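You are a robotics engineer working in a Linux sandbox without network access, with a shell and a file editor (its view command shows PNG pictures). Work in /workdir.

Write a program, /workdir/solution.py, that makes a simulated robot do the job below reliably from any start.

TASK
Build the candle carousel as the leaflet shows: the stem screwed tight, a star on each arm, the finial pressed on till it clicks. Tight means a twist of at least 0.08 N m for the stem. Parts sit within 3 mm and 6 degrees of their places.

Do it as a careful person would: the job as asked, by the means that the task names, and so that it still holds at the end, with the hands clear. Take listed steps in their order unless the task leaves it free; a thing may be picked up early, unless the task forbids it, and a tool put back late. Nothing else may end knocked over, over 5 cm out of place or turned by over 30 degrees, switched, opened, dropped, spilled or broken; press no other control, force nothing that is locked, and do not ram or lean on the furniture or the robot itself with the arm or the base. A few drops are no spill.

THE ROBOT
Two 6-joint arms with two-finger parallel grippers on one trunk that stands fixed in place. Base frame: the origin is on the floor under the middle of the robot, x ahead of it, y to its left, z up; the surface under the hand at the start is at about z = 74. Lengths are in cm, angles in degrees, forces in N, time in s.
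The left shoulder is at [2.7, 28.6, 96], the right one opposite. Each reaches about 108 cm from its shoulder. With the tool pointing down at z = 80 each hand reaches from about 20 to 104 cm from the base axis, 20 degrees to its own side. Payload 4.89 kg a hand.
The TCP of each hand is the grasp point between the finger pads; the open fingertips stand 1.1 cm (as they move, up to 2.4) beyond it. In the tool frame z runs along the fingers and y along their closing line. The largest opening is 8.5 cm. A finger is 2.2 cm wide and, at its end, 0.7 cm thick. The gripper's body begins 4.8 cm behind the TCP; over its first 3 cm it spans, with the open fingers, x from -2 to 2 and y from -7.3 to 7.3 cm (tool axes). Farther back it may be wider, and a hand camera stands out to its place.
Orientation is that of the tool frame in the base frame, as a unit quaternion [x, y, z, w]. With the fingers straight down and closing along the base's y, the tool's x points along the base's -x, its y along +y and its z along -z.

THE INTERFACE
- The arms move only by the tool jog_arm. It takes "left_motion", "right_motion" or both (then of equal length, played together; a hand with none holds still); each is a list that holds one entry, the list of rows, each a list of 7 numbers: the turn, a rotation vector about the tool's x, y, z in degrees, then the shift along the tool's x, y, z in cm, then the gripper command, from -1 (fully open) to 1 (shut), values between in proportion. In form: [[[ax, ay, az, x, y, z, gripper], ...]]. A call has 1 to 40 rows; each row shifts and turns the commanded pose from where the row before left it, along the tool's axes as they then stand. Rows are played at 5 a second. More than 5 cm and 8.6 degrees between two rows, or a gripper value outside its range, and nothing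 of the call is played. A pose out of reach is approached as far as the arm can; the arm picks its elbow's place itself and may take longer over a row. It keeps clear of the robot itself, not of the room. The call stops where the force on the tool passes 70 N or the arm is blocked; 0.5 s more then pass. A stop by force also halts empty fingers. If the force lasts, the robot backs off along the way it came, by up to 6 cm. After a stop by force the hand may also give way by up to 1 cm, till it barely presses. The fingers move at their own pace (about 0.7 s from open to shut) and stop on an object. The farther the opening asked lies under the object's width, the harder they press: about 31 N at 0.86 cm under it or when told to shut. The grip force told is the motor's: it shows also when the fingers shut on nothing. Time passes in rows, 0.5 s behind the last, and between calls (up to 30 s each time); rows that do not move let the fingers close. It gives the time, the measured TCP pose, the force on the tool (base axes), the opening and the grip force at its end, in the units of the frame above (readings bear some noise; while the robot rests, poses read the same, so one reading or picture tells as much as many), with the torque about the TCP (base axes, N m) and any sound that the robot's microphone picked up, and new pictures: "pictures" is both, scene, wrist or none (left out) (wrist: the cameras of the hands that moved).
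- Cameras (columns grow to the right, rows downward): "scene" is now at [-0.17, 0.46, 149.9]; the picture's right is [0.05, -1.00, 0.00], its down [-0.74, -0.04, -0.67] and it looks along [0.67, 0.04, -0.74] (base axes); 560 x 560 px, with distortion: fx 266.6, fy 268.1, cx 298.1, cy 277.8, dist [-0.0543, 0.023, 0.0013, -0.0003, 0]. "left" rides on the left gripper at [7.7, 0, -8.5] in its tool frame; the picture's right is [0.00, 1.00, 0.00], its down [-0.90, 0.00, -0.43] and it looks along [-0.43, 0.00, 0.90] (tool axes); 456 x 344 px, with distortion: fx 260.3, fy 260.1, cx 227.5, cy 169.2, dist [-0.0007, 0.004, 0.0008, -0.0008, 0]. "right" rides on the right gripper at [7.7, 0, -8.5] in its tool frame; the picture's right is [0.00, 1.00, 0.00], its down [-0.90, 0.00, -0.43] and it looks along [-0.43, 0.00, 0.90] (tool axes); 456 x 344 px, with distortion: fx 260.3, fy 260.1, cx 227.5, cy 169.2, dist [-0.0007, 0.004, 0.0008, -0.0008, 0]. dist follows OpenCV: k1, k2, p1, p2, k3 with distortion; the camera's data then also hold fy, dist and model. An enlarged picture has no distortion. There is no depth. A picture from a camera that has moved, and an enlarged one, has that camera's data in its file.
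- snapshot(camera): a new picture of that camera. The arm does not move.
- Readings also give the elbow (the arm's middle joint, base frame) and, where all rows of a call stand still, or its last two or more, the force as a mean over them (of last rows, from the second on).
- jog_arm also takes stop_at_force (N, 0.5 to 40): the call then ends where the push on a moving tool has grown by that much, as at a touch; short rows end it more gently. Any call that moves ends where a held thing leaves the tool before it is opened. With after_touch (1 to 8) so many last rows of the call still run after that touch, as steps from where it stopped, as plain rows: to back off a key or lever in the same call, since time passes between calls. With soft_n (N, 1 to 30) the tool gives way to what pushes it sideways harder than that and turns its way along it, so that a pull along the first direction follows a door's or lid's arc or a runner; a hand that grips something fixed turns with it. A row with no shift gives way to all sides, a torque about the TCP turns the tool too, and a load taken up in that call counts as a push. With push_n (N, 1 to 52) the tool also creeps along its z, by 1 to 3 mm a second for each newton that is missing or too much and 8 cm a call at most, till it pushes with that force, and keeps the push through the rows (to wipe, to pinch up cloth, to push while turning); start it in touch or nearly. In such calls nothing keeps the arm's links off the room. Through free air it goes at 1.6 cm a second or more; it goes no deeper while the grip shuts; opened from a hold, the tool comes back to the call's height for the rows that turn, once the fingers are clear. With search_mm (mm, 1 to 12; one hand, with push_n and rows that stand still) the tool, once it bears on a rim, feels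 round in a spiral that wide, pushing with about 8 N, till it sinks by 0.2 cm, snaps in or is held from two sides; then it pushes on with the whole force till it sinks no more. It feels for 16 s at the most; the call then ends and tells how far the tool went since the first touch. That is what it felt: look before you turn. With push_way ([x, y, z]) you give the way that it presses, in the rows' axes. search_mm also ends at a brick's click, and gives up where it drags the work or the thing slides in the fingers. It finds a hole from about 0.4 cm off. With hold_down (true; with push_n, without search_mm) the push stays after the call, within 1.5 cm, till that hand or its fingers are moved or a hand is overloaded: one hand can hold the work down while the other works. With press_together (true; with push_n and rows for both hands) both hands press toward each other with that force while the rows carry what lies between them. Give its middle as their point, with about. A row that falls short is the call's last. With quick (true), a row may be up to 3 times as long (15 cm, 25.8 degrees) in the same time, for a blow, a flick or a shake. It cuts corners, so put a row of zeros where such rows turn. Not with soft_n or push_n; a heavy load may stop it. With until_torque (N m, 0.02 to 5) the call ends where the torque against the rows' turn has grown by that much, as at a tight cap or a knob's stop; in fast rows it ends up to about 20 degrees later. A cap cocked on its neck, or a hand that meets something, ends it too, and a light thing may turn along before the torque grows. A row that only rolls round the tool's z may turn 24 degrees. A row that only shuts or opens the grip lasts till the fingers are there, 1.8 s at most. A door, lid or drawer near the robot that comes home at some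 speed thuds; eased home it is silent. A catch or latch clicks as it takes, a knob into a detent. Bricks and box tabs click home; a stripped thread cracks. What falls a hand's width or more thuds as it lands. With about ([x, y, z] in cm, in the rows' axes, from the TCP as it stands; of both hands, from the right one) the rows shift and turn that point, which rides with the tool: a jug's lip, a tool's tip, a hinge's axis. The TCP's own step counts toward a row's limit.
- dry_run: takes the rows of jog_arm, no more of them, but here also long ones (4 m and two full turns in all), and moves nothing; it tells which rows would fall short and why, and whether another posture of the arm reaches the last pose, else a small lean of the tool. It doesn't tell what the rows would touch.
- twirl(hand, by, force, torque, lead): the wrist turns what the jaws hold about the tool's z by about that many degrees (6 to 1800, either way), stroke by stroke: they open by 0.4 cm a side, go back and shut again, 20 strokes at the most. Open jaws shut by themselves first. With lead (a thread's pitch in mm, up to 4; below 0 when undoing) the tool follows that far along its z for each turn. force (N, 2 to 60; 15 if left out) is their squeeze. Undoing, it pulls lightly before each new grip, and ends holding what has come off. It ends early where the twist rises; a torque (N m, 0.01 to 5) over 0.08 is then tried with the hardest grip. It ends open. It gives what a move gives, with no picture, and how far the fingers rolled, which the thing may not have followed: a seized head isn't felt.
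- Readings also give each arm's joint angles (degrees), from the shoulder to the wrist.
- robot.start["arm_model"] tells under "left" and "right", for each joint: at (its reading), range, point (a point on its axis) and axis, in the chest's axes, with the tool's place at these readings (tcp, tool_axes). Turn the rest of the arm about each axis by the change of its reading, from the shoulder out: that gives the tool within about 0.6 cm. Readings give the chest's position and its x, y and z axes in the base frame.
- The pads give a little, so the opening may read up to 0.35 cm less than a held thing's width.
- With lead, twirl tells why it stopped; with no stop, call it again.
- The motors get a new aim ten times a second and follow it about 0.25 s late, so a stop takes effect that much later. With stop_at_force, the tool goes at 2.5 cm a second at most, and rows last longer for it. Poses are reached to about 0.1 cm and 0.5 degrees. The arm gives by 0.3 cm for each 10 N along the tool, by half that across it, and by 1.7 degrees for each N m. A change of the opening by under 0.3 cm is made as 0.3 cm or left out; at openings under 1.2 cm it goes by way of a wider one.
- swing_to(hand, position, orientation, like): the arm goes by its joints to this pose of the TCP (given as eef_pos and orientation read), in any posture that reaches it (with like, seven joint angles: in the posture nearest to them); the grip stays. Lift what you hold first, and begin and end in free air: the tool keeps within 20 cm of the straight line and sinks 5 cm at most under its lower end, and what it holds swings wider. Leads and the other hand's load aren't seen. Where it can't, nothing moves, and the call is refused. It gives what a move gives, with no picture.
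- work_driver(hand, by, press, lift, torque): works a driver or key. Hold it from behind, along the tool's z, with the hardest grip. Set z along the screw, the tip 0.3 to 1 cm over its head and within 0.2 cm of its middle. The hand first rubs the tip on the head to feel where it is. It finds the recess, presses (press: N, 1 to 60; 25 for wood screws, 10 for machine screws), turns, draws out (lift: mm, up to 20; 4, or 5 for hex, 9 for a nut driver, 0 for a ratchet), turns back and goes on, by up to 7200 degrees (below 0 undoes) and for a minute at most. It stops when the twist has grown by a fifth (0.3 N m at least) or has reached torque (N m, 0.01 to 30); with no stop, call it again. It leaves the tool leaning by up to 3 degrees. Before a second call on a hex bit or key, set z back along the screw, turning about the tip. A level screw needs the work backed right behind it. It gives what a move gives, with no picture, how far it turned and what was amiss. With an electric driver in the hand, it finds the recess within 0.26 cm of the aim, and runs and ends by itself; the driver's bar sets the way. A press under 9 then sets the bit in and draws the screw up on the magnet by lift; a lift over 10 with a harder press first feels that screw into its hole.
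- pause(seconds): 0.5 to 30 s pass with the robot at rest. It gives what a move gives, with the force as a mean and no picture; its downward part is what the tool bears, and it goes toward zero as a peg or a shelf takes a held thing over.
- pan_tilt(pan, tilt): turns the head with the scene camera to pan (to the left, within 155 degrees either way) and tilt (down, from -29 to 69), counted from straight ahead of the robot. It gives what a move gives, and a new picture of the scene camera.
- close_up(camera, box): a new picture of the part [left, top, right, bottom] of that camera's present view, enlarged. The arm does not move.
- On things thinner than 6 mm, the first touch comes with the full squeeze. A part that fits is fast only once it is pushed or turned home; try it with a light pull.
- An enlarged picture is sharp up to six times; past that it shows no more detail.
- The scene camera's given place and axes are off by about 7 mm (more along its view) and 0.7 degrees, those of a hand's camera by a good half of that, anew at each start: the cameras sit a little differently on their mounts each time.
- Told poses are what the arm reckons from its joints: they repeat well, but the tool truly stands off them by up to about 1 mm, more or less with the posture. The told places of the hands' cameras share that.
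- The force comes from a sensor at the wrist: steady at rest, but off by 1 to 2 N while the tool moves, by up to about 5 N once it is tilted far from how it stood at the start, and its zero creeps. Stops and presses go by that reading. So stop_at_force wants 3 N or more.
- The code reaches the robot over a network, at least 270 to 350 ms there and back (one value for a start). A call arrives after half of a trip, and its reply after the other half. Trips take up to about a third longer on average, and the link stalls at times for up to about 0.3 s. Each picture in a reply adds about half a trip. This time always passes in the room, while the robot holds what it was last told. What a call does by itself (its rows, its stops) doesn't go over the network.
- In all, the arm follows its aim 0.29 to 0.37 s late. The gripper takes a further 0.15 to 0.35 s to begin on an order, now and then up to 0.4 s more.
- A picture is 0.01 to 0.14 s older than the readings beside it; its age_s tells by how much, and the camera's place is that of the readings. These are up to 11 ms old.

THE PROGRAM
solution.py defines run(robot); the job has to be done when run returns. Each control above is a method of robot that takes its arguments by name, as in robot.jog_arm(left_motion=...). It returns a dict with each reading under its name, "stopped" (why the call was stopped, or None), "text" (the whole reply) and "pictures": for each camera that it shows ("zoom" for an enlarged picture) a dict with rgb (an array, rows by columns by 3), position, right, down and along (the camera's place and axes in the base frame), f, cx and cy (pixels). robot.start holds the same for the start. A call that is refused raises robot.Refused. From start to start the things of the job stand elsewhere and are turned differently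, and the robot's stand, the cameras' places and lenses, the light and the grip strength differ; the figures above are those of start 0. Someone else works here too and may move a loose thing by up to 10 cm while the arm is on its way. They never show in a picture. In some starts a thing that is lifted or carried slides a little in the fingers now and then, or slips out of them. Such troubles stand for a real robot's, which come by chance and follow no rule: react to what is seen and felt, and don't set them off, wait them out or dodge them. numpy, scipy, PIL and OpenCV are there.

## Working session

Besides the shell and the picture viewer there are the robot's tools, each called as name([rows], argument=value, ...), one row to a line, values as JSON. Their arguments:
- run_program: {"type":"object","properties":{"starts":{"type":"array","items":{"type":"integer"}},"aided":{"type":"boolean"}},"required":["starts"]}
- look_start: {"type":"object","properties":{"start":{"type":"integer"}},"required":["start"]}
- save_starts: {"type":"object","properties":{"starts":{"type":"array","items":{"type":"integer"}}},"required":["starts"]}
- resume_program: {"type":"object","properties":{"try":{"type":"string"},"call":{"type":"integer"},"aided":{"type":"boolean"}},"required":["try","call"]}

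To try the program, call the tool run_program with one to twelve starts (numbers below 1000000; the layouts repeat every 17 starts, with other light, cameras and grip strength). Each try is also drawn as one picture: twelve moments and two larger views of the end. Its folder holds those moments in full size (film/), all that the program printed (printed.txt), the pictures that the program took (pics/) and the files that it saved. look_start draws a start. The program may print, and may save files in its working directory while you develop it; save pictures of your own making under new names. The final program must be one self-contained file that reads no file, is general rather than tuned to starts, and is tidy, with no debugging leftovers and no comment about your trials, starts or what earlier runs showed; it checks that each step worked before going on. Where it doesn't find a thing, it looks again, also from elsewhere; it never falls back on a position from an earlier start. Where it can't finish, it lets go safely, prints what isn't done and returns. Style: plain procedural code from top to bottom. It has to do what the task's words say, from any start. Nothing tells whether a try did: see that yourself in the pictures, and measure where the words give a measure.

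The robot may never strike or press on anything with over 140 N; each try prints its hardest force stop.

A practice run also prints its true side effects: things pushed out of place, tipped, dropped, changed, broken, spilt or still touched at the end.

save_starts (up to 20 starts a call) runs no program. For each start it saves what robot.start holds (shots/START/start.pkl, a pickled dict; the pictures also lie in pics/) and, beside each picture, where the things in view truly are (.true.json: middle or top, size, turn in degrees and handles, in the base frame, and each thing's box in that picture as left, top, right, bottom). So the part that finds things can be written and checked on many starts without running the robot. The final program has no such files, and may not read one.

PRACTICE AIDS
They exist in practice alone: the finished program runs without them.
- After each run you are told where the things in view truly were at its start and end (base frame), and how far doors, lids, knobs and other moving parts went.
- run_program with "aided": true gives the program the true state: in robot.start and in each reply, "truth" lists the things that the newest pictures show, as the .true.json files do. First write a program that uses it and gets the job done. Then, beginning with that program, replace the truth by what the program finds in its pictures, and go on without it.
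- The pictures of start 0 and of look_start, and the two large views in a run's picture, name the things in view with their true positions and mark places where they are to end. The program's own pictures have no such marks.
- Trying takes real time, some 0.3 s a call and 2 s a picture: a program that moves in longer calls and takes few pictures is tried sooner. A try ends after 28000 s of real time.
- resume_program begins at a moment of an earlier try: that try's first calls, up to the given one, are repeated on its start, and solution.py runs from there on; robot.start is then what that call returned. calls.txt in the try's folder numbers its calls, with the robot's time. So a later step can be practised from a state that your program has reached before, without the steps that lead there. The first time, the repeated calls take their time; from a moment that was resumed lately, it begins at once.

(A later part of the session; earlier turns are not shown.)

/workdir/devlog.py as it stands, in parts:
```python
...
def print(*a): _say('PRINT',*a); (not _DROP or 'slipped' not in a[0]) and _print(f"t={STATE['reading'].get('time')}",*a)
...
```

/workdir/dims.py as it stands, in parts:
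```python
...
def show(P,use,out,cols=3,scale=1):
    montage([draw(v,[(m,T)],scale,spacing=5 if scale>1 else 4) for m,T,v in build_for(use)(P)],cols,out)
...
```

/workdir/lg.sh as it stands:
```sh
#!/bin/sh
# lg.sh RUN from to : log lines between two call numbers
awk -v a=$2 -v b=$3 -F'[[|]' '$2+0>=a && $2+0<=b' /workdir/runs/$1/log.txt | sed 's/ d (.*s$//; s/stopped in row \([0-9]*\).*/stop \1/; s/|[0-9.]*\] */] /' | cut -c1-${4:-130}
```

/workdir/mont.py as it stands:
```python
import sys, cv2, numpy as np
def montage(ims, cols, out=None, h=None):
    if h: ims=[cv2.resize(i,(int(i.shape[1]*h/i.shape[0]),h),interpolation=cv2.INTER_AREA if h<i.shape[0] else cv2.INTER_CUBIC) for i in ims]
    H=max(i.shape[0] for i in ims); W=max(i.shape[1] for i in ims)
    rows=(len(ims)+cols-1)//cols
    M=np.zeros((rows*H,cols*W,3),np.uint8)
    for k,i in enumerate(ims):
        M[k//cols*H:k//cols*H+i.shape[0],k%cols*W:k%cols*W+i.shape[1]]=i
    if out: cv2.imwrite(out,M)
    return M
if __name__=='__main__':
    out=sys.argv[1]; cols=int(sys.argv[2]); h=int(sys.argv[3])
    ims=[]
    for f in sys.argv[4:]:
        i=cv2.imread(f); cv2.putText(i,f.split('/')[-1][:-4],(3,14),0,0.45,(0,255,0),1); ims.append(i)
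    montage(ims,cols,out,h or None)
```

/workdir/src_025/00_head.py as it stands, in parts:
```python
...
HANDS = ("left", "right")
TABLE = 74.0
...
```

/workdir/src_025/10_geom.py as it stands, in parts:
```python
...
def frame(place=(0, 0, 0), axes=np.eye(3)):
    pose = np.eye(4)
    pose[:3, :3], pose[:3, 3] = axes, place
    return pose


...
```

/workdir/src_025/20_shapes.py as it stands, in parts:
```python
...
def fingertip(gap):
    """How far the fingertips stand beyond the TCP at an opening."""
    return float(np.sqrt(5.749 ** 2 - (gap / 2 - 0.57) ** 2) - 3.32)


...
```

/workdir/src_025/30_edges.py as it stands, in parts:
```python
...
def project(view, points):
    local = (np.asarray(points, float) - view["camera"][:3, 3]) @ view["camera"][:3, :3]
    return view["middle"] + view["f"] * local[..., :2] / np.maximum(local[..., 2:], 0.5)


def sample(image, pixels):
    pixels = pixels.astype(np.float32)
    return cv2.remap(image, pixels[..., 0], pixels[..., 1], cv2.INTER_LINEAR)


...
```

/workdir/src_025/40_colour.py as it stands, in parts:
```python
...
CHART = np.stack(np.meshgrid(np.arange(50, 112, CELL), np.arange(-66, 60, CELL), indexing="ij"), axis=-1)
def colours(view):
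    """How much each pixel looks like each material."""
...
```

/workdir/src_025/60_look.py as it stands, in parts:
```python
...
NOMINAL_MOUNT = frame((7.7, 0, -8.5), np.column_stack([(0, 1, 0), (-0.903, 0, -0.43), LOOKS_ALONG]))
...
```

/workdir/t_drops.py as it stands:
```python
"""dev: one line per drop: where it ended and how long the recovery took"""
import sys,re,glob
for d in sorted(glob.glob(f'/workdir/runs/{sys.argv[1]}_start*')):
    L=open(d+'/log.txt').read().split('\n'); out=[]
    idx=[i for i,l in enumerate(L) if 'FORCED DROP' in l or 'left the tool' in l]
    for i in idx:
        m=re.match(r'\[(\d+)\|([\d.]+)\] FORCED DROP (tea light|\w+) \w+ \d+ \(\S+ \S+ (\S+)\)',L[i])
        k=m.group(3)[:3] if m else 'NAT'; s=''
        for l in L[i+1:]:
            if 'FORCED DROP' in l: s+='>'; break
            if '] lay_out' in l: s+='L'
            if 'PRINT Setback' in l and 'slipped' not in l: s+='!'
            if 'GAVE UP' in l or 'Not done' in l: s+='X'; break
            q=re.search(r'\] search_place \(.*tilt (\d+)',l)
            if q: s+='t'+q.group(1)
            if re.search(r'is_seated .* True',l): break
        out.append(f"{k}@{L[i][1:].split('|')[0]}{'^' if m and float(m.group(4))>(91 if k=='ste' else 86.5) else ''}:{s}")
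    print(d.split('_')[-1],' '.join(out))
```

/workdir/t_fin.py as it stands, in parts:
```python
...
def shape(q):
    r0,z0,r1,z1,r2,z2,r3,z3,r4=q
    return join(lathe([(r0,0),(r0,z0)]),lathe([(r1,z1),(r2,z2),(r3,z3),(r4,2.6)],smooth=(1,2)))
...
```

run_program(starts=[55,56,57,58,59,60,61,62], aided=true)

```text
start 55: the program ran to its end; ended at 1074 s after 464 calls; force stops 0; side effects: none; picture: runs/026_start55/film.png
truly, at the start (base frame, cm): carousel base middle [88.6, -3.5, 75.3], turned -77.0 degrees; red tea light middle [71.6, -14.9, 74.7], turned -145.0 degrees; red tea light middle [80.8, -27.5, 74.7], turned -163.0 degrees; red tea light middle [71.4, -32.5, 74.7], turned 154.0 degrees; three-armed crown middle [82.1, 21.2, 76.1], turned -100.0 degrees; star charm middle [95.3, -22.3, 78.9], turned 177.0 degrees; star charm middle [94.9, -29.3, 78.9], turned 177.0 degrees; star charm middle [94.5, -36.3, 78.9], turned 177.0 degrees; fan wheel middle [85.7, 32.8, 76.4], turned -100.0 degrees; stem middle [82.0, 11.1, 82.7], turned 170.0 degrees; finial middle [87.2, -46.0, 75.3], turned 148.0 degrees; peg board middle [83.9, 21.9, 75.4], turned -100.0 degrees
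truly, at the end (base frame, cm): carousel base middle [71.0, -1.9, 75.3], turned -78.0 degrees; red tea light middle [75.3, -0.9, 75.6], turned -66.0 degrees; red tea light middle [68.0, 1.4, 75.6], turned -166.0 degrees; red tea light middle [69.7, -6.0, 75.6], turned -179.0 degrees; three-armed crown middle [69.5, -2.1, 86.5], turned -80.0 degrees; star charm middle [75.3, -6.8, 84.7], turned -50.0 degrees; star charm middle [64.6, -3.0, 84.7], turned -171.0 degrees; star charm middle [73.2, 4.4, 84.7], turned 73.0 degrees; fan wheel middle [71.1, -1.8, 88.6], turned -124.0 degrees; stem middle [71.0, -1.9, 83.2], turned 176.0 degrees; finial middle [71.0, -1.9, 91.2], turned 176.0 degrees; peg board middle [83.9, 21.9, 75.4], turned -100.0 degrees; star stand middle [95.1, -29.3, 77.6], turned -93.0 degrees
t=1068.0 The carousel is built.
real 1576s

start 56: the program ran to its end; ended at 2109 s after 823 calls; force stops 0; side effects: none; picture: runs/026_start56/film.png
truly, at the start (base frame, cm): carousel base middle [88.8, -4.9, 75.3], turned -83.0 degrees; red tea light middle [72.6, -10.2, 74.7], turned 165.0 degrees; red tea light middle [73.0, -23.8, 74.7], turned 178.0 degrees; red tea light middle [81.1, -31.6, 74.7], turned -180.0 degrees; three-armed crown middle [75.7, 20.8, 76.1], turned -96.0 degrees; star charm middle [91.3, -23.2, 78.9], turned -178.0 degrees; star charm middle [91.5, -30.2, 78.9], turned -178.0 degrees; star charm middle [91.8, -37.2, 78.9], turned -178.0 degrees; fan wheel middle [78.5, 32.5, 76.4], turned -96.0 degrees; stem middle [76.2, 10.7, 82.7], turned 174.0 degrees; finial middle [78.6, -44.1, 75.3], turned 157.0 degrees; peg board middle [77.4, 21.6, 75.4], turned -96.0 degrees
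truly, at the end (base frame, cm): carousel base middle [71.6, -0.3, 75.3], turned -84.0 degrees; red tea light middle [69.8, -4.3, 75.6], turned -144.0 degrees; red tea light middle [69.1, 3.2, 75.6], turned 169.0 degrees; red tea light middle [76.1, 0.1, 75.6], turned -157.0 degrees; three-armed crown middle [70.1, -0.5, 86.5], turned -84.0 degrees; star charm middle [65.2, -1.1, 84.6], turned -175.0 degrees; star charm middle [74.3, 5.7, 84.6], turned 66.0 degrees; star charm middle [88.6, -30.7, 74.4], turned 160.0 degrees; fan wheel middle [71.7, -0.3, 88.6], turned -129.0 degrees; stem middle [71.6, -0.3, 83.2], turned -79.0 degrees; finial middle [71.6, -0.3, 91.2], turned -170.0 degrees; peg board middle [77.4, 21.6, 75.4], turned -96.0 degrees; star stand middle [93.0, -30.4, 77.6], turned -87.0 degrees
t=560.6 Setback: the stem would not go on.
t=955.4 Setback: the star was not where the fingers came down.
t=1008.6 Setback: the star was not where the fingers came down.
t=1379.3 Setback: the star was not where the fingers came down.
t=1426.9 Setback: the star was not where the fingers came down.
t=1614.5 Setback: no grip on the star is in reach.
t=1793.7 Setback: the star was not found.
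t=1914.2 Setback: the star was not where the fingers came down.
t=1914.2 GAVE UP star
t=2103.2 The carousel is built.
real 3287s

start 57: the program ran to its end; ended at 896 s after 383 calls; force stops 0; side effects: none; picture: runs/026_start57/film.png
truly, at the start (base frame, cm): carousel base middle [87.1, -4.4, 75.3], turned -65.0 degrees; red tea light middle [81.9, -18.1, 74.7], turned -161.0 degrees; red tea light middle [77.0, -24.5, 74.7], turned -174.0 degrees; red tea light middle [84.0, -24.6, 74.7], turned -158.0 degrees; three-armed crown middle [82.8, 19.8, 76.1], turned -96.0 degrees; star charm middle [93.8, -28.7, 78.9], turned -175.0 degrees; star charm middle [94.5, -35.6, 78.9], turned -175.0 degrees; star charm middle [95.1, -42.6, 78.9], turned -175.0 degrees; fan wheel middle [85.7, 31.5, 76.4], turned -96.0 degrees; stem middle [83.3, 9.6, 82.7], turned 174.0 degrees; finial middle [77.0, -29.3, 75.3], turned 168.0 degrees; peg board middle [84.5, 20.6, 75.4], turned -96.0 degrees
truly, at the end (base frame, cm): carousel base middle [71.2, -2.0, 75.3], turned -79.0 degrees; red tea light middle [68.3, 1.3, 75.6], turned -177.0 degrees; red tea light middle [69.7, -6.2, 75.6], turned 151.0 degrees; red tea light middle [75.5, -1.3, 75.6], turned -118.0 degrees; three-armed crown middle [69.6, -2.2, 86.6], turned -84.0 degrees; star charm middle [94.0, -28.7, 78.9], turned -174.0 degrees; star charm middle [94.5, -35.5, 80.0], turned 168.0 degrees; star charm middle [73.9, 3.9, 84.3], turned 66.0 degrees; fan wheel middle [88.5, 30.3, 76.4], turned -104.0 degrees; stem middle [71.2, -2.0, 83.2], turned 168.0 degrees; finial middle [77.0, -29.3, 75.3], turned 168.0 degrees; peg board middle [85.9, 19.7, 75.4], turned -104.0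 degrees; star stand middle [94.8, -35.7, 77.6], turned -84.0 degrees
t=835.9 Setback: the star can't be made out in the fingers.
t=841.0 Setback: the star can't be made out in the fingers.
t=846.1 Setback: the star can't be made out in the fingers.
t=851.1 Setback: the star can't be made out in the fingers.
t=856.1 Setback: the star can't be made out in the fingers.
t=856.1 Not done: the stars, the fan, the finial
real 1295s

start 58: the program ran to its end; ended at 4599 s after 2013 calls; force stops 0; side effects: none; picture: runs/026_start58/film.png
truly, at the start (base frame, cm): carousel base middle [88.9, -5.7, 75.3], turned -114.0 degrees; red tea light middle [75.5, -13.9, 74.7], turned -155.0 degrees; red tea light middle [83.3, -27.4, 74.7], turned -168.0 degrees; red tea light middle [74.5, -35.3, 74.7], turned 165.0 degrees; three-armed crown middle [90.4, 23.1, 76.1], turned -66.0 degrees; star charm middle [93.9, -21.4, 78.9], turned -179.0 degrees; star charm middle [94.0, -28.4, 78.9], turned -179.0 degrees; star charm middle [94.2, -35.4, 78.9], turned -179.0 degrees; fan wheel middle [87.1, 34.7, 76.4], turned -66.0 degrees; stem middle [95.9, 14.6, 82.7], turned -156.0 degrees; finial middle [88.7, -42.3, 75.3], turned 153.0 degrees; star stand middle [94.2, -28.4, 77.6], turned -89.0 degrees
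truly, at the end (base frame, cm): carousel base middle [72.3, 1.2, 75.3], turned -114.0 degrees; red tea light middle [68.7, -1.3, 75.6], turned -148.0 degrees; red tea light middle [83.3, -27.4, 74.7], turned -168.0 degrees; red tea light middle [74.5, -35.3, 74.7], turned 165.0 degrees; three-armed crown middle [70.9, 1.9, 86.5], turned -114.0 degrees; star charm middle [93.9, -21.5, 78.9], turned -179.0 degrees; star charm middle [94.1, -28.6, 78.9], turned -146.0 degrees; star charm middle [94.2, -35.5, 78.9], turned -178.0 degrees; fan wheel middle [72.3, 1.2, 88.6], turned -54.0 degrees; stem middle [72.3, 1.2, 83.2], turned -164.0 degrees; peg board middle [91.5, 24.6, 75.4], turned -66.0 degrees; star stand middle [94.2, -28.5, 77.6], turned -89.0 degrees
t=160.1 Setback: the tea light was not found.
t=238.2 Setback: the tea light was not found.
t=266.1 Setback: the tea light was not found.
t=306.2 Setback: the tea light was not found.
t=334.3 Setback: the tea light was not found.
t=358.2 Setback: the tea light was not found.
t=358.2 GAVE UP tea light
t=421.2 Setback: the tea light was not found.
t=489.6 Setback: the tea light was not found.
t=530.5 Setback: the tea light was not found.
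t=559.4 Setback: the tea light was not found.
t=583.8 Setback: the tea light was not found.
t=607.8 Setback: the tea light was not found.
t=607.8 GAVE UP tea light
t=1105.1 Setback: the tea light was not found.
t=1488.4 Setback: no grip on the crown is in reach.
t=1689.4 Setback: the star was not found.
t=1878.1 Setback: the star was not found.
t=2029.1 Setback: the star was not found.
t=2162.5 Setback: the star was not found.
t=2301.0 Setback: the star was not found.
t=2451.2 Setback: the star was not found.
t=2451.2 GAVE UP star
t=2615.2 Setback: the star was not found.
t=2786.3 Setback: the star was not found.
t=2977.6 Setback: the star was not found.
t=3132.0 Setback: the star was not found.
t=3319.9 Setback: the star was not found.
t=3480.5 Setback: the star was not found.
t=3480.5 GAVE UP star
t=3647.4 Setback: the star was not found.
t=3818.2 Setback: the star was not found.
t=3975.8 Setback: the star was not found.
t=4200.5 Setback: the star was not found.
t=4296.6 Setback: the star was not found.
t=4458.9 Setback: the star was not found.
t=4458.9 GAVE UP star
", line 1709, in place_fan
    go_over()
    ~~~~~~~^^
  File "solution.py", line 1633, in go_over
    refit("star", lambda: pin_seat(number))
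    ~~~~~^^^^^^^^^^^^^^^^^^^^^^^^^^^^^^^^^^
  File "solution.py", line 1793, in f
    r=f0(*a,**k); _say(name,show(r,*a,**k)); return r
  File "solution.py", line 1619, in refit
    del STATE["built"][[name for name, _ in STATE["built"]].index(kind)]
                       ~~~~~~~~~~~~~~~~~~~~~~~~~~~~~~~~~~~~~~~~~~^^^^^^
ValueError: 'star' is not in list

real 6330s

start 59: the program ran to its end; ended at 1420 s after 640 calls; force stops 0; side effects: none; picture: runs/026_start59/film.png
truly, at the start (base frame, cm): carousel base middle [85.4, -4.6, 75.3], turned -91.0 degrees; red tea light middle [79.4, -18.9, 74.7], turned 173.0 degrees; red tea light middle [86.5, -27.0, 74.7], turned 165.0 degrees; red tea light middle [70.6, -21.9, 74.7], turned -149.0 degrees; three-armed crown middle [91.2, 23.5, 76.1], turned -114.0 degrees; star charm middle [99.1, -22.9, 78.9], turned 166.0 degrees; star charm middle [97.4, -29.7, 78.9], turned 166.0 degrees; star charm middle [95.6, -36.5, 78.9], turned 166.0 degrees; fan wheel middle [97.6, 33.8, 76.4], turned -114.0 degrees; stem middle [88.5, 13.7, 82.7], turned 156.0 degrees; finial middle [85.2, -43.2, 75.3], turned -173.0 degrees; peg board middle [93.0, 23.7, 75.4], turned -114.0 degrees; star stand middle [97.5, -29.8, 77.6], turned -104.0 degrees
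truly, at the end (base frame, cm): carousel base middle [71.4, -2.0, 75.3], turned -92.0 degrees; red tea light middle [69.0, -5.7, 75.6], turned -174.0 degrees; red tea light middle [75.8, -2.1, 75.6], turned 178.0 degrees; red tea light middle [69.3, 1.9, 75.6], turned 178.0 degrees; three-armed crown middle [69.8, -1.9, 86.5], turned -91.0 degrees; star charm middle [74.5, -7.7, 84.7], turned -63.0 degrees; star charm middle [64.8, -1.8, 84.7], turned 178.0 degrees; star charm middle [74.8, 3.6, 84.7], turned 58.0 degrees; fan wheel middle [71.4, -2.0, 88.6], turned -150.0 degrees; stem middle [71.4, -2.0, 83.2], turned 156.0 degrees; finial middle [71.4, -2.0, 91.3], turned 142.0 degrees; peg board middle [93.0, 23.7, 75.4], turned -114.0 degrees; star stand middle [97.5, -29.8, 77.6], turned -104.0 degrees
t=1269.0 Setback: the finial does not sit in its place.
t=1279.2 Setback: no grip on the finial is in reach.
t=1302.4 Setback: the finial was not found.
t=1379.2 Setback: the finial was not found.
t=1409.3 Setback: the finial was not found.
t=1409.3 Not done: the finial
real 2175s

start 60: the program ran to its end; ended at 755 s after 314 calls; force stops 0; side effects: none; picture: runs/026_start60/film.png
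truly, at the start (base frame, cm): carousel base middle [89.3, -8.0, 75.3], turned -90.0 degrees; red tea light middle [74.0, -16.4, 74.7], turned -153.0 degrees; red tea light middle [83.7, -27.4, 74.7], turned 150.0 degrees; red tea light middle [75.0, -27.4, 74.7], turned -150.0 degrees; three-armed crown middle [89.7, 19.5, 76.1], turned -66.0 degrees; star charm middle [94.9, -21.5, 78.9], turned 178.0 degrees; star charm middle [94.7, -28.5, 78.9], turned 178.0 degrees; star charm middle [94.5, -35.5, 78.9], turned 178.0 degrees; fan wheel middle [86.3, 31.1, 76.4], turned -66.0 degrees; stem middle [95.3, 11.0, 82.7], turned -156.0 degrees; finial middle [80.8, -44.6, 75.3], turned -179.0 degrees; peg board middle [90.8, 21.0, 75.4], turned -66.0 degrees
truly, at the end (base frame, cm): carousel base middle [71.2, -2.0, 75.3], turned -90.0 degrees; red tea light middle [68.9, 1.8, 75.6], turned 147.0 degrees; red tea light middle [75.6, -2.1, 75.6], turned 165.0 degrees; red tea light middle [69.1, -5.8, 75.6], turned -135.0 degrees; three-armed crown middle [69.6, -2.1, 86.5], turned -90.0 degrees; star charm middle [95.0, -21.5, 78.9], turned 178.0 degrees; star charm middle [94.7, -28.5, 78.9], turned 179.0 degrees; star charm middle [94.5, -35.6, 78.9], turned -166.0 degrees; fan wheel middle [86.3, 31.1, 76.4], turned -66.0 degrees; stem middle [71.2, -2.0, 83.2], turned -162.0 degrees; finial middle [80.8, -44.6, 75.3], turned -179.0 degrees; peg board middle [90.8, 21.0, 75.4], turned -66.0 degrees; star stand middle [94.9, -28.6, 77.6], turned -92.0 degrees
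t=686.5 Setback: the star can't be made out in the fingers.
t=692.7 Setback: the star can't be made out in the fingers.
t=698.0 Setback: the star can't be made out in the fingers.
t=703.2 Setback: the star can't be made out in the fingers.
t=708.2 Setback: the star can't be made out in the fingers.
t=708.2 Not done: the stars, the fan, the finial
real 1081s

start 61: the program ran to its end; ended at 746 s after 318 calls; force stops 0; side effects: none; picture: runs/026_start61/film.png
truly, at the start (base frame, cm): carousel base middle [90.9, -7.8, 75.3], turned -89.0 degrees; red tea light middle [74.6, -11.7, 74.7], turned -170.0 degrees; red tea light middle [83.4, -23.2, 74.7], turned 166.0 degrees; red tea light middle [83.9, -34.6, 74.7], turned 169.0 degrees; three-armed crown middle [77.1, 20.3, 76.1], turned -65.0 degrees; star charm middle [93.2, -27.3, 78.9], turned -179.0 degrees; star charm middle [93.3, -34.3, 78.9], turned -179.0 degrees; star charm middle [93.4, -41.3, 78.9], turned -179.0 degrees; fan wheel middle [73.6, 31.9, 76.4], turned -65.0 degrees; stem middle [82.8, 11.9, 82.7], turned -155.0 degrees; finial middle [78.9, -34.4, 75.3], turned -165.0 degrees; star stand middle [93.5, -34.3, 77.6], turned -89.0 degrees; peg board middle [78.2, 21.9, 75.4], turned -65.0 degrees
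truly, at the end (base frame, cm): carousel base middle [72.5, 0.2, 75.3], turned -91.0 degrees; red tea light middle [70.3, 4.1, 75.6], turned 159.0 degrees; red tea light middle [76.9, 0.2, 75.6], turned -175.0 degrees; red tea light middle [70.3, -3.5, 75.6], turned -176.0 degrees; three-armed crown middle [70.9, 0.3, 86.5], turned -90.0 degrees; star charm middle [93.7, -27.8, 78.9], turned -170.0 degrees; star charm middle [94.9, -34.6, 78.9], turned -172.0 degrees; star charm middle [93.1, -44.1, 75.8], turned -125.0 degrees; fan wheel middle [73.6, 31.9, 76.4], turned -65.0 degrees; stem middle [72.5, 0.2, 83.2], turned -146.0 degrees; finial middle [78.9, -34.4, 75.3], turned -165.0 degrees; peg board middle [78.2, 21.9, 75.4], turned -65.0 degrees; star stand middle [95.1, -34.6, 77.6], turned -80.0 degrees
t=629.8 Setback: the star was not where the fingers came down.
t=673.1 Setback: the star can't be made out in the fingers.
t=678.4 Setback: the star can't be made out in the fingers.
t=683.4 Setback: the star can't be made out in the fingers.
t=688.4 Setback: the star can't be made out in the fingers.
t=688.4 Not done: the stars, the fan, the finial
real 1049s

start 62: the program ran to its end; ended at 1530 s after 725 calls; force stops 0; side effects: none; picture: runs/026_start62/film.png
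truly, at the start (base frame, cm): carousel base middle [85.5, -5.9, 75.3], turned -57.0 degrees; red tea light middle [79.8, -21.2, 74.7], turned 169.0 degrees; red tea light middle [77.2, -28.8, 74.7], turned 170.0 degrees; red tea light middle [85.3, -39.5, 74.7], turned -172.0 degrees; three-armed crown middle [88.5, 19.3, 76.1], turned -101.0 degrees; star charm middle [93.4, -24.4, 78.9], turned -178.0 degrees; star charm middle [93.6, -31.4, 78.9], turned -178.0 degrees; star charm middle [93.9, -38.4, 78.9], turned -178.0 degrees; fan wheel middle [92.4, 30.8, 76.4], turned -101.0 degrees; stem middle [88.1, 9.2, 82.7], turned 169.0 degrees; finial middle [79.4, -40.6, 75.3], turned 169.0 degrees; peg board middle [90.3, 20.0, 75.4], turned -101.0 degrees; star stand middle [93.8, -31.4, 77.6], turned -88.0 degrees
truly, at the end (base frame, cm): carousel base middle [71.3, -1.9, 75.3], turned -57.0 degrees; red tea light middle [67.3, 0.2, 75.6], turned -174.0 degrees; red tea light middle [75.0, 0.4, 75.6], turned -172.0 degrees; red tea light middle [71.4, -6.3, 75.6], turned -109.0 degrees; three-armed crown middle [71.2, -0.3, 86.5], turned -178.0 degrees; star charm middle [65.7, -5.4, 84.6], turned -148.0 degrees; star charm middle [89.9, -32.9, 74.7], turned 163.0 degrees; star charm middle [71.1, 4.7, 84.6], turned 92.0 degrees; fan wheel middle [71.3, -1.9, 88.6], turned -134.0 degrees; stem middle [71.3, -1.9, 83.2], turned 165.0 degrees; finial middle [71.3, -1.9, 91.2], turned -156.0 degrees; peg board middle [90.3, 20.0, 75.4], turned -101.0 degrees; star stand middle [93.8, -31.4, 77.6], turned -88.0 degrees
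t=679.6 Setback: no grip on the star is in reach.
t=827.1 Setback: no grip on the star is in reach.
t=929.4 Setback: no grip on the star is in reach.
t=1033.2 Setback: no grip on the star is in reach.
t=1142.4 Setback: no grip on the star is in reach.
t=1242.1 Setback: no grip on the star is in reach.
t=1334.5 Setback: no grip on the star is in reach.
t=1334.5 GAVE UP star
t=1524.6 The carousel is built.
real 2248s
```

```bash
cd /workdir && python3 t_drops.py 026; for s in 60 57 61; do echo == $s; n=$(grep -n "FORCED DROP star" runs/026_start$s/log.txt | head -1 | cut -d: -f1); tail -n +$((n-3)) runs/026_start$s/log.txt | sed 's/ d (.*s$//; s/stopped in row \([0-9]*\).*/stop \1/; s/|[0-9.]*\] */] /' | cut -c1-130 | head -34; done
```

```text
start55 tea@38:t0 ste@144: cro@220: sta@264:t71 fan@371: fin@412^:t0
start56 ste@103:t87t92L! NAT@301:> cro@302:t0 sta@349:t71!t82! NAT@369:!t82! NAT@579:t87L!!t102!X fan@740: fin@781:t0
start57 tea@59:t1 ste@155: cro@226: sta@269:t92t92L NAT@339:!!!!!X
start58 ste@419:t0 cro@651:! fan@1976^:t0
start59 tea@54:t0 ste@142: cro@220:t11 sta@288:t71t71L fan@390: fin@432:t89
start60 tea@59:t0 ste@148:t92 cro@232: sta@267:!!!!!X
start61 tea@38:t0 ste@150: cro@223^:t6 sta@263:!!!!!X
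start62 tea@38: ste@121:t0 cro@199:t9 sta@269:t86L! fan@638: fin@675:
== 60
[264] home_in miss (0.022 0.009 -0.036)
[265] set_fingers 0.0 -> 1.16 F(-0.1 -1.3 0.0)
[267] set_fingers 0.0 -> 0.0 F(-0.1 -0.8 -0.1)
[267] FORCED DROP star move 4 (94.33 -35.68 85.67) yaw -162.0 tilt 165.3
[268] set_fingers 2.2 -> 2.2 F(-0.3 -0.8 0.0)
[269] PRINT Setback: the star slipped out of the fingers.
[274] changed_places (101.6 -43.2) (90.0 -8.0) (86.4 -34.4) (94.4 -12.8) (88.4 -15.6)
[274] survey sta(94.6 -35.8) sta(94.8 -28.8) sta(95.0 -21.8) bas(71.2 -2.0) fan(86.0 30.4) fin(80.8 -44.8)
[276] sight star 0.68 (94.50 -35.60 80.32) yaw 102.1 tilt 0.8
[276] is_seated star False d (20.08 -39.09 -5.65) tilt 0.8 dyaw 42.3
[276] choose_grasp star att (-1 -8 -13 -56) lean 15
[276] choose_hand right
[279] sight star 0.43 (94.60 -35.55 80.35) yaw 94.4 tilt 0.7
[280] home_in miss (-0.007 0.035 0.006)
[281] set_fingers 0.0 -> 1.48 F(-0.3 -1.2 -0.9)
[286] sight crown 0.66 (71.11 -2.17 85.50) yaw 59.1 tilt 0.9
[287] measure_load star 0.42 (71.81 4.32 92.58) yaw 44.3 tilt 1.0
[287] measure_load star 0.42 (71.77 4.12 92.44) yaw 43.0 tilt 1.1
[291] home_in miss (0.005 -0.020 0.043)
[292] jog_arm r (74.24 3.77 88.51) F (0.4 -0.9 0.5) gap 1.48 stop 19
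[293] measure_load star 0.36 (74.36 3.59 85.79) yaw 69.4 tilt 1.1
[293] measure_load star 0.34 (74.37 3.47 85.68) yaw 65.9 tilt 1.4
[293] PRINT Setback: the star can't be made out in the fingers.
[295] sight crown 0.59 (71.12 -2.32 85.40) yaw 58.4 tilt 2.2
[296] measure_load star 0.32 (71.43 3.14 92.68) yaw 70.7 tilt 0.9
[296] measure_load star 0.31 (71.46 3.01 92.59) yaw 54.2 tilt 0.2
[296] PRINT Setback: the star can't be made out in the fingers.
[298] sight crown 0.60 (71.15 -2.32 85.46) yaw 58.5 tilt 1.9
[299] measure_load star 0.33 (71.55 3.00 92.79) yaw 52.6 tilt 0.2
[299] measure_load star 0.31 (71.56 2.88 92.71) yaw 53.1 tilt 0.8
[299] PRINT Setback: the star can't be made out in the fingers.
[301] sight crown 0.60 (71.13 -2.36 85.40) yaw 58.3 tilt 2.6
[302] measure_load star 0.33 (71.54 3.05 92.67) yaw 52.7 tilt 0.4
[302] measure_load star 0.32 (71.56 2.94 92.58) yaw 58.3 tilt 0.9
== 57
[263] home_in miss (0.019 0.006 0.054)
[264] set_fingers 0.0 -> 1.24 F(-0.1 -0.1 0.9)
[269] set_fingers 0.0 -> 0.0 F(0.0 0.0 0.0)
[269] FORCED DROP star travel 27 (84.79 -26.75 85.60) yaw 146.2 tilt 174.2
[270] set_fingers 2.2 -> 2.28 F(-0.2 -0.1 0.1)
[271] PRINT Setback: the star slipped out of the fingers.
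[276] changed_places (86.4 -22.8) (90.8 -21.2) (100.4 -36.8) (100.4 6.0)
[276] survey sta(95.1 -42.6) sta(94.4 -35.6) sta(93.7 -28.6) bas(71.2 -2.0) fan(88.4 30.0) fin(77.2 -29.6)
[278] recognise star 0.60 (89.58 -21.43 74.75) yaw -105.2 tilt 91.5
[278] recognise star 0.49 (89.53 -21.44 74.81) yaw -116.4 tilt 92.1
[280] recognise star 0.58 (89.52 -21.46 74.80) yaw -122.3 tilt 93.1
[280] recognise star 0.54 (89.51 -21.45 74.82) yaw -128.8 tilt 93.1
[282] recognise star 0.52 (89.35 -21.47 75.12) yaw -176.8 tilt 91.0
[282] recognise star 0.49 (89.36 -21.45 75.10) yaw 178.9 tilt 91.0
[282] search_place star 0.59 (89.51 -21.46 74.81) yaw -126.2 tilt 93.0
[282] search_place star 0.52 (89.49 -21.37 74.95) yaw -156.4 tilt 92.6
[282] search_place (89.44 -21.40 74.97) yaw -141.3 tilt 92.5 right
[282] is_seated star False d (16.18 -25.50 -10.91) tilt 92.5 dyaw 147.2
[282] choose_grasp star none
[282] choose_hand None
[282] any_grip star att (4 -14 5 17) w 1.2 at (-1.79 -0.02 0.29)
[282] choose_grasp star att (9 42 -8 9) lean 50
[285] sight star 0.56 (89.40 -21.42 74.93) yaw -141.9 tilt 92.5
[285] home_in miss (0.018 -0.004 -0.025)
[286] set_fingers 0.0 -> 1.24 F(-0.3 -0.2 0.9)
[289] set_fingers 2.2 -> 2.2 F(-0.1 -0.1 0.8)
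[292] recognise star 0.60 (70.43 -21.89 74.84) yaw -110.9 tilt 92.2
[292] recognise star 0.51 (70.39 -21.89 74.90) yaw -116.6 tilt 92.8
[294] recognise star 0.58 (70.44 -21.91 74.83) yaw -129.4 tilt 93.0
[294] recognise star 0.53 (70.43 -21.90 74.86) yaw -138.5 tilt 93.2
[296] recognise star 0.55 (70.43 -21.87 74.85) yaw 149.4 tilt 92.0
[296] recognise star 0.49 (70.43 -21.87 74.85) yaw 148.8 tilt 92.1
[296] search_place star 0.57 (70.44 -21.91 74.84) yaw -135.7 tilt 93.1
[296] search_place star 0.55 (70.42 -21.87 74.86) yaw 164.2 tilt 92.4
== 61
[260] home_in miss (-0.024 -0.067 0.051)
[261] set_fingers 0.0 -> 1.16 F(0.8 -0.9 0.8)
[263] set_fingers 0.0 -> 0.0 F(1.0 -0.3 0.2)
[263] FORCED DROP star move 1 (93.35 -41.31 85.08) yaw -159.9 tilt 169.9
[264] set_fingers 2.2 -> 2.2 F(1.0 -0.4 0.2)
[265] PRINT Setback: the star slipped out of the fingers.
[270] changed_places (102.8 49.6)
[270] survey sta(93.8 -41.4) sta(93.6 -34.4) sta(93.4 -27.4) bas(72.4 0.4) fan(73.2 32.4) fin(79.2 -34.4)
[272] sight star 0.66 (93.49 -41.23 80.40) yaw 84.4 tilt 1.1
[272] is_seated star False d (17.81 -47.05 -5.49) tilt 1.1 dyaw 24.6
[272] choose_grasp star att (-5 -2 -10 -70) lean 10
[272] choose_hand right
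[275] sight star 0.37 (93.51 -41.19 80.43) yaw 74.9 tilt 0.9
[278] home_in miss (0.011 0.042 -0.021)
[279] set_fingers 0.0 -> 1.56 F(-0.1 0.1 1.0)
[280] set_fingers 2.7 -> 2.76 F(0.1 0.0 1.1)
[281] PRINT Setback: the star was not where the fingers came down.
[286] changed_places (102.8 4.0)
[286] survey sta(93.8 -41.4) sta(93.6 -34.4) sta(93.4 -27.4) bas(72.4 0.0) fan(73.6 31.2) fin(78.8 -34.4)
[288] sight star 0.59 (93.62 -41.13 80.44) yaw 0.4 tilt 1.3
[288] is_seated star False d (17.94 -46.94 -5.45) tilt 1.3 dyaw -59.4
[288] choose_grasp star att (-9 0 1 -151) lean -0
[288] choose_hand right
[291] sight star 0.36 (93.74 -41.17 80.47) yaw -8.6 tilt 1.1
[292] home_in miss (0.027 0.034 -0.014)
[293] set_fingers 0.0 -> 1.16 F(0.7 -0.4 0.5)
[298] sight crown 0.62 (72.44 0.42 85.69) yaw 59.3 tilt 2.1
[299] measure_load star 0.34 (72.63 5.35 91.72) yaw 45.5 tilt 13.6
[299] measure_load star 0.30 (72.79 6.25 92.53) yaw 61.8 tilt 2.0
[299] PRINT Setback: the star can't be made out in the fingers.
[301] sight crown 0.59 (72.43 0.47 85.71) yaw 59.5 tilt 3.1
[302] measure_load star 0.29 (72.62 5.66 92.28) yaw 44.1 tilt 20.5
[302] measure_load star 0.31 (72.79 6.36 92.53) yaw 53.2 tilt 1.8
[302] PRINT Setback: the star can't be made out in the fingers.
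```

```bash
cd /workdir && sh lg.sh 026_start58 0 110 170 | head -60; grep -n snapshot runs/026_start58/calls.txt | head -8
```

```text
[2] calibrate pads 0.72 (0.22 -0.18 0.13) yaw -0.1 tilt 0.1
[4] calibrate left True (0.18 0.22 -0.04)
[7] calibrate pads 0.79 (-0.08 -0.05 -0.04) yaw 0.1 tilt 0.2
[9] calibrate right True (-0.02 -0.03 -0.03)
[14] survey sta(95.8 13.5) sta(93.2 20.0) sta(90.6 26.5) bas(88.8 -5.6) fan(86.4 35.2) ste(103.2 24.0) fin(91.2 -17.6)
[16] sight base 0.66 (89.03 -5.73 74.10) yaw -24.2 tilt 0.0
[16] choose_grasp base att (15 -20 2 6) lean 20
[19] sight base 0.63 (88.97 -5.74 74.05) yaw -24.3 tilt 0.1
[20] home_in miss (0.001 -0.022 0.046)
[21] set_fingers 0.0 -> 0.52 F(-0.6 -0.6 2.0)
[23] set_fingers 1.5 -> 1.48 F(-0.2 0.5 0.5)
[25] sight base 0.62 (72.35 1.14 74.04) yaw -24.0 tilt 0.0
[30] survey sta(95.8 13.5) sta(93.2 20.0) sta(90.6 26.5) bas(72.4 1.2) fan(86.4 35.2) ste(103.2 23.6) fin(90.8 -17.2)
[33] survey sta(95.8 13.5) sta(93.2 20.0) sta(90.6 26.5) bas(72.4 1.2) fan(86.4 35.2) ste(103.6 24.0) fin(90.8 -17.2)
[36] survey sta(95.8 13.5) sta(93.2 20.0) sta(90.6 26.5) bas(72.4 1.2) fan(86.4 35.2) ste(103.2 21.2) fin(92.0 -18.0)
[39] survey sta(95.8 13.5) sta(93.2 20.0) sta(90.6 26.5) bas(72.0 1.2) tea(75.6 -14.0) fan(86.8 35.2) ste(106.8 27.6) fin(91.2 -17.6)
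[39] choose_grasp tea light att (11 -15 1 3) lean 15
[41] sight tea light 0.81 (75.58 -13.87 74.10) yaw 0.0 tilt 0.1
[41] is_seated tea light False d (-0.80 -13.23 -0.84) tilt 0.1 dyaw 24.0
[41] choose_grasp tea light att (12 -15 1 3) lean 15
[41] choose_hand right
[44] sight tea light 0.84 (75.54 -13.95 74.12) yaw 0.0 tilt 0.1
[45] home_in miss (0.023 -0.017 -0.008)
[46] set_fingers 0.0 -> 3.77 F(-0.1 0.0 0.5)
[49] sight base 0.64 (72.34 1.16 74.04) yaw -24.0 tilt 0.0
[50] measure_load tea light 0.76 (76.41 -0.70 79.00) yaw 6.0 tilt 0.2
[55] home_in miss (0.020 -0.051 -0.028)
[56] jog_arm r (76.06 -0.70 78.08) F (-0.1 -0.3 0.8) gap 3.77 stop 10
[57] measure_load tea light 0.78 (76.37 -0.59 75.02) yaw 6.0 tilt 0.1
[57] is_seated tea light True d (0.01 0.05 0.08) tilt 0.1 dyaw -0.0
[58] set_fingers 4.8 -> 4.76 F(0.2 -0.4 0.1)
[60] sight tea light 0.82 (76.38 -0.57 75.02) yaw -24.0 tilt 0.1
[60] is_seated tea light True d (0.02 0.06 0.08) tilt 0.1 dyaw -0.0
[63] survey sta(95.8 13.5) sta(93.2 20.0) sta(90.6 26.5) bas(72.0 1.2) fan(86.8 35.2) ste(103.2 23.6) fin(92.0 -18.0)
[66] survey sta(95.8 13.5) sta(93.2 20.0) sta(90.6 26.5) bas(72.4 1.2) fan(86.8 35.2) ste(102.8 20.4) fin(92.0 -18.0)
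[69] survey sta(95.8 13.5) sta(93.2 20.0) sta(90.6 26.5) bas(72.0 1.2) fan(86.4 35.2) ste(106.8 27.6) fin(92.0 -18.0)
[72] survey sta(95.8 13.5) sta(93.2 20.0) sta(90.6 26.5) bas(72.4 1.2) fan(86.8 35.2) fin(91.2 -17.6)
[77] changed_places (76.8 -16.8) (100.0 -28.4) (72.4 -15.2) (77.2 -10.8)
[77] survey sta(95.8 13.5) sta(93.2 20.0) sta(90.6 26.5) bas(72.0 1.2) fan(86.4 35.2) ste(103.2 23.6) fin(92.0 -18.0)
[79] recognise tea light 0.10 (78.68 -20.56 79.33) yaw 115.6 tilt 25.9
[79] recognise tea light 0.07 (79.71 -21.51 79.93) yaw -149.5 tilt 80.5
[79] search_place None right
[81] recognise tea light 0.49 (97.64 -27.86 73.24) yaw 0.4 tilt 90.3
[81] recognise tea light 0.28 (97.72 -27.87 73.43) yaw 6.2 tilt 90.7
[83] recognise tea light 0.27 (97.87 -29.58 71.55) yaw 30.9 tilt 95.6
[83] recognise tea light 0.21 (97.86 -29.18 71.54) yaw 12.8 tilt 93.5
[85] recognise tea light 0.24 (98.21 -32.92 73.63) yaw -13.8 tilt 84.5
[85] recognise tea light 0.21 (98.47 -32.87 73.17) yaw -14.1 tilt 84.3
[85] search_place tea light 0.09 (98.34 -32.43 72.28) yaw -8.2 tilt 85.4
[85] search_place tea light 0.24 (98.73 -32.76 72.69) yaw -9.1 tilt 86.0
[85] search_place None right
[87] recognise tea light 0.05 (70.92 -11.49 79.47) yaw -54.6 tilt 51.5
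[87] recognise tea light 0.08 (72.62 -10.56 78.28) yaw -10.4 tilt 55.1
[87] search_place None right
[89] recognise tea light 0.13 (77.91 -5.34 77.70) yaw -158.0 tilt 48.0
[89] recognise tea light 0.08 (77.14 -6.18 78.35) yaw -156.7 tilt 44.7
[89] search_place None right
[89] PRINT Setback: the tea light was not found.
[92] survey sta(95.8 13.5) sta(93.2 20.0) sta(90.6 26.5) bas(72.4 1.2) fan(86.8 35.2) ste(103.2 23.6) fin(90.8 -17.6)
[95] survey sta(95.8 13.5) sta(93.2 20.0) sta(90.6 26.5) bas(72.4 1.2) fan(86.4 35.2) ste(102.8 20.4) fin(92.0 -18.0)
2:2 3.2 s snapshot
7:7 8.5 s snapshot
13:13 14.7 s snapshot
14:14 15.2 s snapshot
29:29 47.4 s snapshot
30:30 47.9 s snapshot
32:32 50.7 s snapshot
33:33 51.2 s snapshot
```

```bash
cd /workdir && cat > t_col.py <<'E'
from ld import *
run=sys.argv[1]; rec=pickle.load(open(f'runs/{run}/rec.pkl','rb')); ims=[]
for k in map(int,sys.argv[2:]):
    p=list(rec['calls'][k-1][2]['pictures'].values())[0]; v={'rgb':p['rgb'].astype(np.float32)}; c=colours(v)
    ims.append(p['rgb'][::-1,::-1,::-1].copy())
    ims.append((np.dstack([c['table'],c['brass'],c['wax']])*255).astype(np.uint8)[::-1,::-1].copy())
    ims.append((np.dstack([c['wood'],c['wood'],c['warm']])*255).astype(np.uint8)[::-1,::-1].copy())
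montage(ims,3,'v/show.png',344)
E
python3 t_col.py 026_start58 13 14
```

```text
(no output)
```

View /workdir/v/show.png

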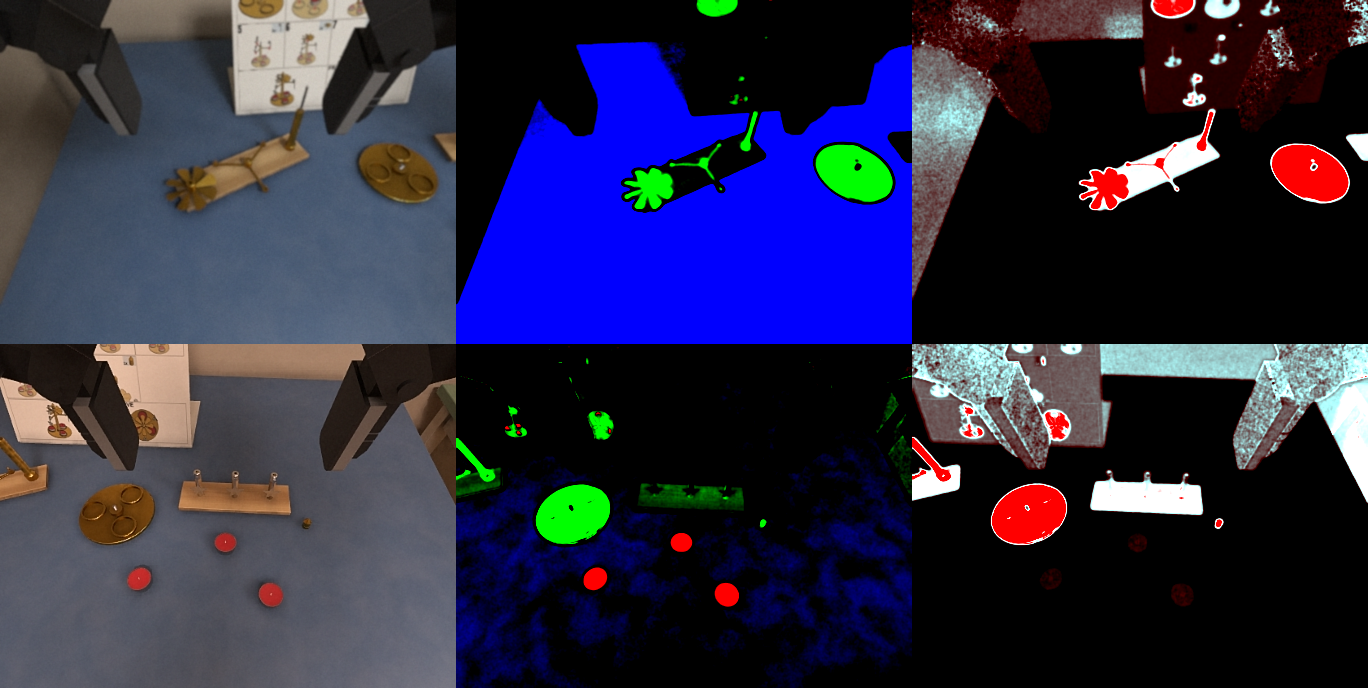

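save_starts(starts=[1000,1001,1002,1003,1004,1005,1006,1007,1008,1009,1010,1011,1012,1013,1014,1015,1016,1017,1018,1019])

```text
shots/1000: start.pkl, pics/000_scene.true.json, pics/000_right.true.json, pics/000_left.true.json
shots/1001: start.pkl, pics/000_scene.true.json, pics/000_right.true.json, pics/000_left.true.json
shots/1002: start.pkl, pics/000_scene.true.json, pics/000_right.true.json, pics/000_left.true.json
shots/1003: start.pkl, pics/000_scene.true.json, pics/000_right.true.json, pics/000_left.true.json
shots/1004: start.pkl, pics/000_scene.true.json, pics/000_right.true.json, pics/000_left.true.json
shots/1005: start.pkl, pics/000_scene.true.json, pics/000_right.true.json, pics/000_left.true.json
shots/1006: start.pkl, pics/000_scene.true.json, pics/000_right.true.json, pics/000_left.true.json
shots/1007: start.pkl, pics/000_scene.true.json, pics/000_right.true.json, pics/000_left.true.json
shots/1008: start.pkl, pics/000_scene.true.json, pics/000_right.true.json, pics/000_left.true.json
shots/1009: start.pkl, pics/000_scene.true.json, pics/000_right.true.json, pics/000_left.true.json
shots/1010: start.pkl, pics/000_scene.true.json, pics/000_right.true.json, pics/000_left.true.json
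shots/1011: start.pkl, pics/000_scene.true.json, pics/000_right.true.json, pics/000_left.true.json
shots/1012: start.pkl, pics/000_scene.true.json, pics/000_right.true.json, pics/000_left.true.json
shots/1013: start.pkl, pics/000_scene.true.json, pics/000_right.true.json, pics/000_left.true.json
shots/1014: start.pkl, pics/000_scene.true.json, pics/000_right.true.json, pics/000_left.true.json
shots/1015: start.pkl, pics/000_scene.true.json, pics/000_right.true.json, pics/000_left.true.json
shots/1016: start.pkl, pics/000_scene.true.json, pics/000_right.true.json, pics/000_left.true.json
shots/1017: start.pkl, pics/000_scene.true.json, pics/000_right.true.json, pics/000_left.true.json
shots/1018: start.pkl, pics/000_scene.true.json, pics/000_right.true.json, pics/000_left.true.json
shots/1019: start.pkl, pics/000_scene.true.json, pics/000_right.true.json, pics/000_left.true.json
```

```bash
cd /workdir && ls shots | tr '\n' ' '
```

```text
0 1 10 1000 1001 1002 1003 1004 1005 1006 1007 1008 1009 1010 1011 1012 1013 1014 1015 1016 1017 1018 1019 11 12 13 14 15 16 2 3 4 5 6 7 8 9 
```

```bash
cd /workdir && cat > t_mkpark.py <<'E'
"""dev: collect the first overview of every start run so far, with the truth"""
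from ld import *
import os,re
out=pickle.load(open('park.pkl','rb')) if os.path.exists('park.pkl') else {}
for d in sorted(glob.glob('runs/0*_start*'),reverse=True):
    s=int(d.split('start')[1])
    if s in out or not os.path.exists(d+'/rec.pkl') or d[5:8]<'010': continue
    try: rec=pickle.load(open(d+'/rec.pkl','rb'))
    except Exception: continue
    C=rec['calls']; pairs=[i for i in range(len(C)-1) if C[i][0]==C[i+1][0]=='snapshot']
    if not pairs: continue
    def one(i):
        h=C[i][1]['camera']; r=C[i][2]; T=frame(r[h+'_eef_pos'],Rotation.from_quat(r[h+'_orientation']).as_matrix())
        p=r['pictures'][h]; return h,p,T,r.get('truth',[])
    out[s]=dict(run=d,start=rec['start'],pairs=[(i,one(i),one(i+1)) for i in pairs[:12]])
pickle.dump(out,open('park.pkl','wb')); print(sorted(out))
E
python3 t_mkpark.py; cat > t_cast.py <<'E'
from ld import *
P=pickle.load(open('park.pkl','rb')); S={s:v['start'] for s,v in P.items()}
for d in glob.glob('shots/*'): S.setdefault(int(d[6:]),pickle.load(open(d+'/start.pkl','rb')))
R=[]
for s,st in sorted(S.items()):
    for h in HANDS:
        p=st['pictures'][h]; L=np.log(cv2.GaussianBlur(p['rgb'].astype(np.float32),(0,0),0.7)+4); ry=np.dstack([L[...,0]-L[...,1],L[...,1]-L[...,2]])
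        cam=frame(p['position'],np.column_stack([p['right'],p['down'],p['along']])); v=dict(camera=cam,f=p['f'],middle=np.array([p['cx'],p['cy']]))
        px=project(v,np.dstack([CHART,np.full(CHART.shape[:2],TABLE)])[20:120,40:-40]); ok=((px>0)&(px<[455,343])).all(-1)
        t=np.median(sample(ry,px)[ok],0)
        v['camera']=NOMINAL_MOUNT; tip=fingertip(8.5)
        pts=np.array([[(1.1,sd*4.65,tip-z) for z in np.linspace(0.8,3.2,12)] for sd in(-1,1)]); q=project(v,pts)
        g=np.median(sample(ry,q).reshape(-1,2),0); br=np.median(sample(p['rgb'].astype(np.float32),q))
        R.append((s,h=='right',*t,*g,br,np.median(sample(p['rgb'].astype(np.float32),px)[ok])))
R=np.array(R); print(len(R)); print('mean',R.mean(0)[2:],'sd',R.std(0)[2:]); print('min',R.min(0)[2:],'max',R.max(0)[2:])
D=R[:,2:4]-R[:,4:6]; print('table-pad',D.mean(0),D.std(0),D.min(0),D.max(0))
b=-R[:,2]-R[:,3]; print(R[np.argsort(b)[:6]]); print(R[np.argsort(b)[-4:]]); print(np.percentile(b,[1,5,25,50,75,95,99]))
E
python3 t_cast.py
```

```text
Traceback (most recent call last):
  File "/workdir/t_mkpark.py", line 15, in <module>
    out[s]=dict(run=d,start=rec['start'],pairs=[(i,one(i),one(i+1)) for i in pairs[:12]])
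                                                   ~~~^^^
  File "/workdir/t_mkpark.py", line 13, in one
    h=C[i][1]['camera']; r=C[i][2]; T=frame(r[h+'_eef_pos'],Rotation.from_quat(r[h+'_orientation']).as_matrix())
                                            ~^^^^^^^^^^^^^^
KeyError: 'left_eef_pos'
Traceback (most recent call last):
  File "/workdir/t_cast.py", line 2, in <module>
    P=pickle.load(open('park.pkl','rb')); S={s:v['start'] for s,v in P.items()}
                  ~~~~^^^^^^^^^^^^^^^^^
FileNotFoundError: [Errno 2] No such file or directory: 'park.pkl'
```

```bash
cd /workdir && python3 - <<'E'
s=open('t_mkpark.py').read()
s=s.replace("r=C[i][2]; T=frame(r[h+'_eef_pos'],Rotation.from_quat(r[h+'_orientation']).as_matrix())","r=C[i][2]; q=next(c[2] for c in C[i::-1]+[(0,0,rec['start'])] if 'left_eef_pos' in c[2]); T=frame(q[h+'_eef_pos'],Rotation.from_quat(q[h+'_orientation']).as_matrix())")
open('t_mkpark.py','w').write(s)
E
python3 t_mkpark.py; python3 t_cast.py
```

```text
[0, 1, 2, 3, 4, 5, 6, 7, 8, 9, 10, 11, 12, 13, 14, 15, 16, 19, 20, 21, 22, 23, 24, 26, 28, 30, 31, 32, 33, 34, 35, 36, 37, 38, 39, 40, 41, 42, 43, 44, 45, 46, 47, 48, 49, 50, 51, 52, 53, 54, 55, 56, 57, 58, 59, 60, 61, 62]
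156
mean [-0.18 -0.24  0.04 -0.   75.88 84.9 ] sd [ 0.04  0.03  0.05  0.04 26.42  9.35]
min [-0.31 -0.35 -0.19 -0.21 22.47 57.87] max [  0.01  -0.11   0.2    0.13 129.72 118.85]
table-pad [-0.21 -0.23] [0.03 0.03] [-0.28 -0.3 ] [-0.02 -0.03]
[[ 42.     1.     0.01  -0.12   0.07   0.02  80.59  73.32]
 [ 58.     1.    -0.01  -0.11   0.2    0.13 103.53  85.38]
 [ 51.     1.    -0.07  -0.15   0.14   0.09  88.4   83.05]
 [ 30.     1.    -0.09  -0.17   0.08   0.03  94.56  89.84]
 [ 21.     1.    -0.11  -0.16   0.09   0.05  86.36  78.92]
 [ 13.     0.    -0.1   -0.19   0.14   0.07  59.31  86.72]]
[[1018.      0.     -0.19   -0.34    0.04   -0.1   101.87   93.82]
 [   9.      1.     -0.3    -0.29   -0.09   -0.05   48.23   85.94]
 [  48.      1.     -0.31   -0.3    -0.09   -0.07   66.71   81.12]
 [1012.      0.     -0.29   -0.32   -0.06   -0.06   89.84   93.96]]
[0.17 0.33 0.38 0.42 0.45 0.52 0.6 ]
```

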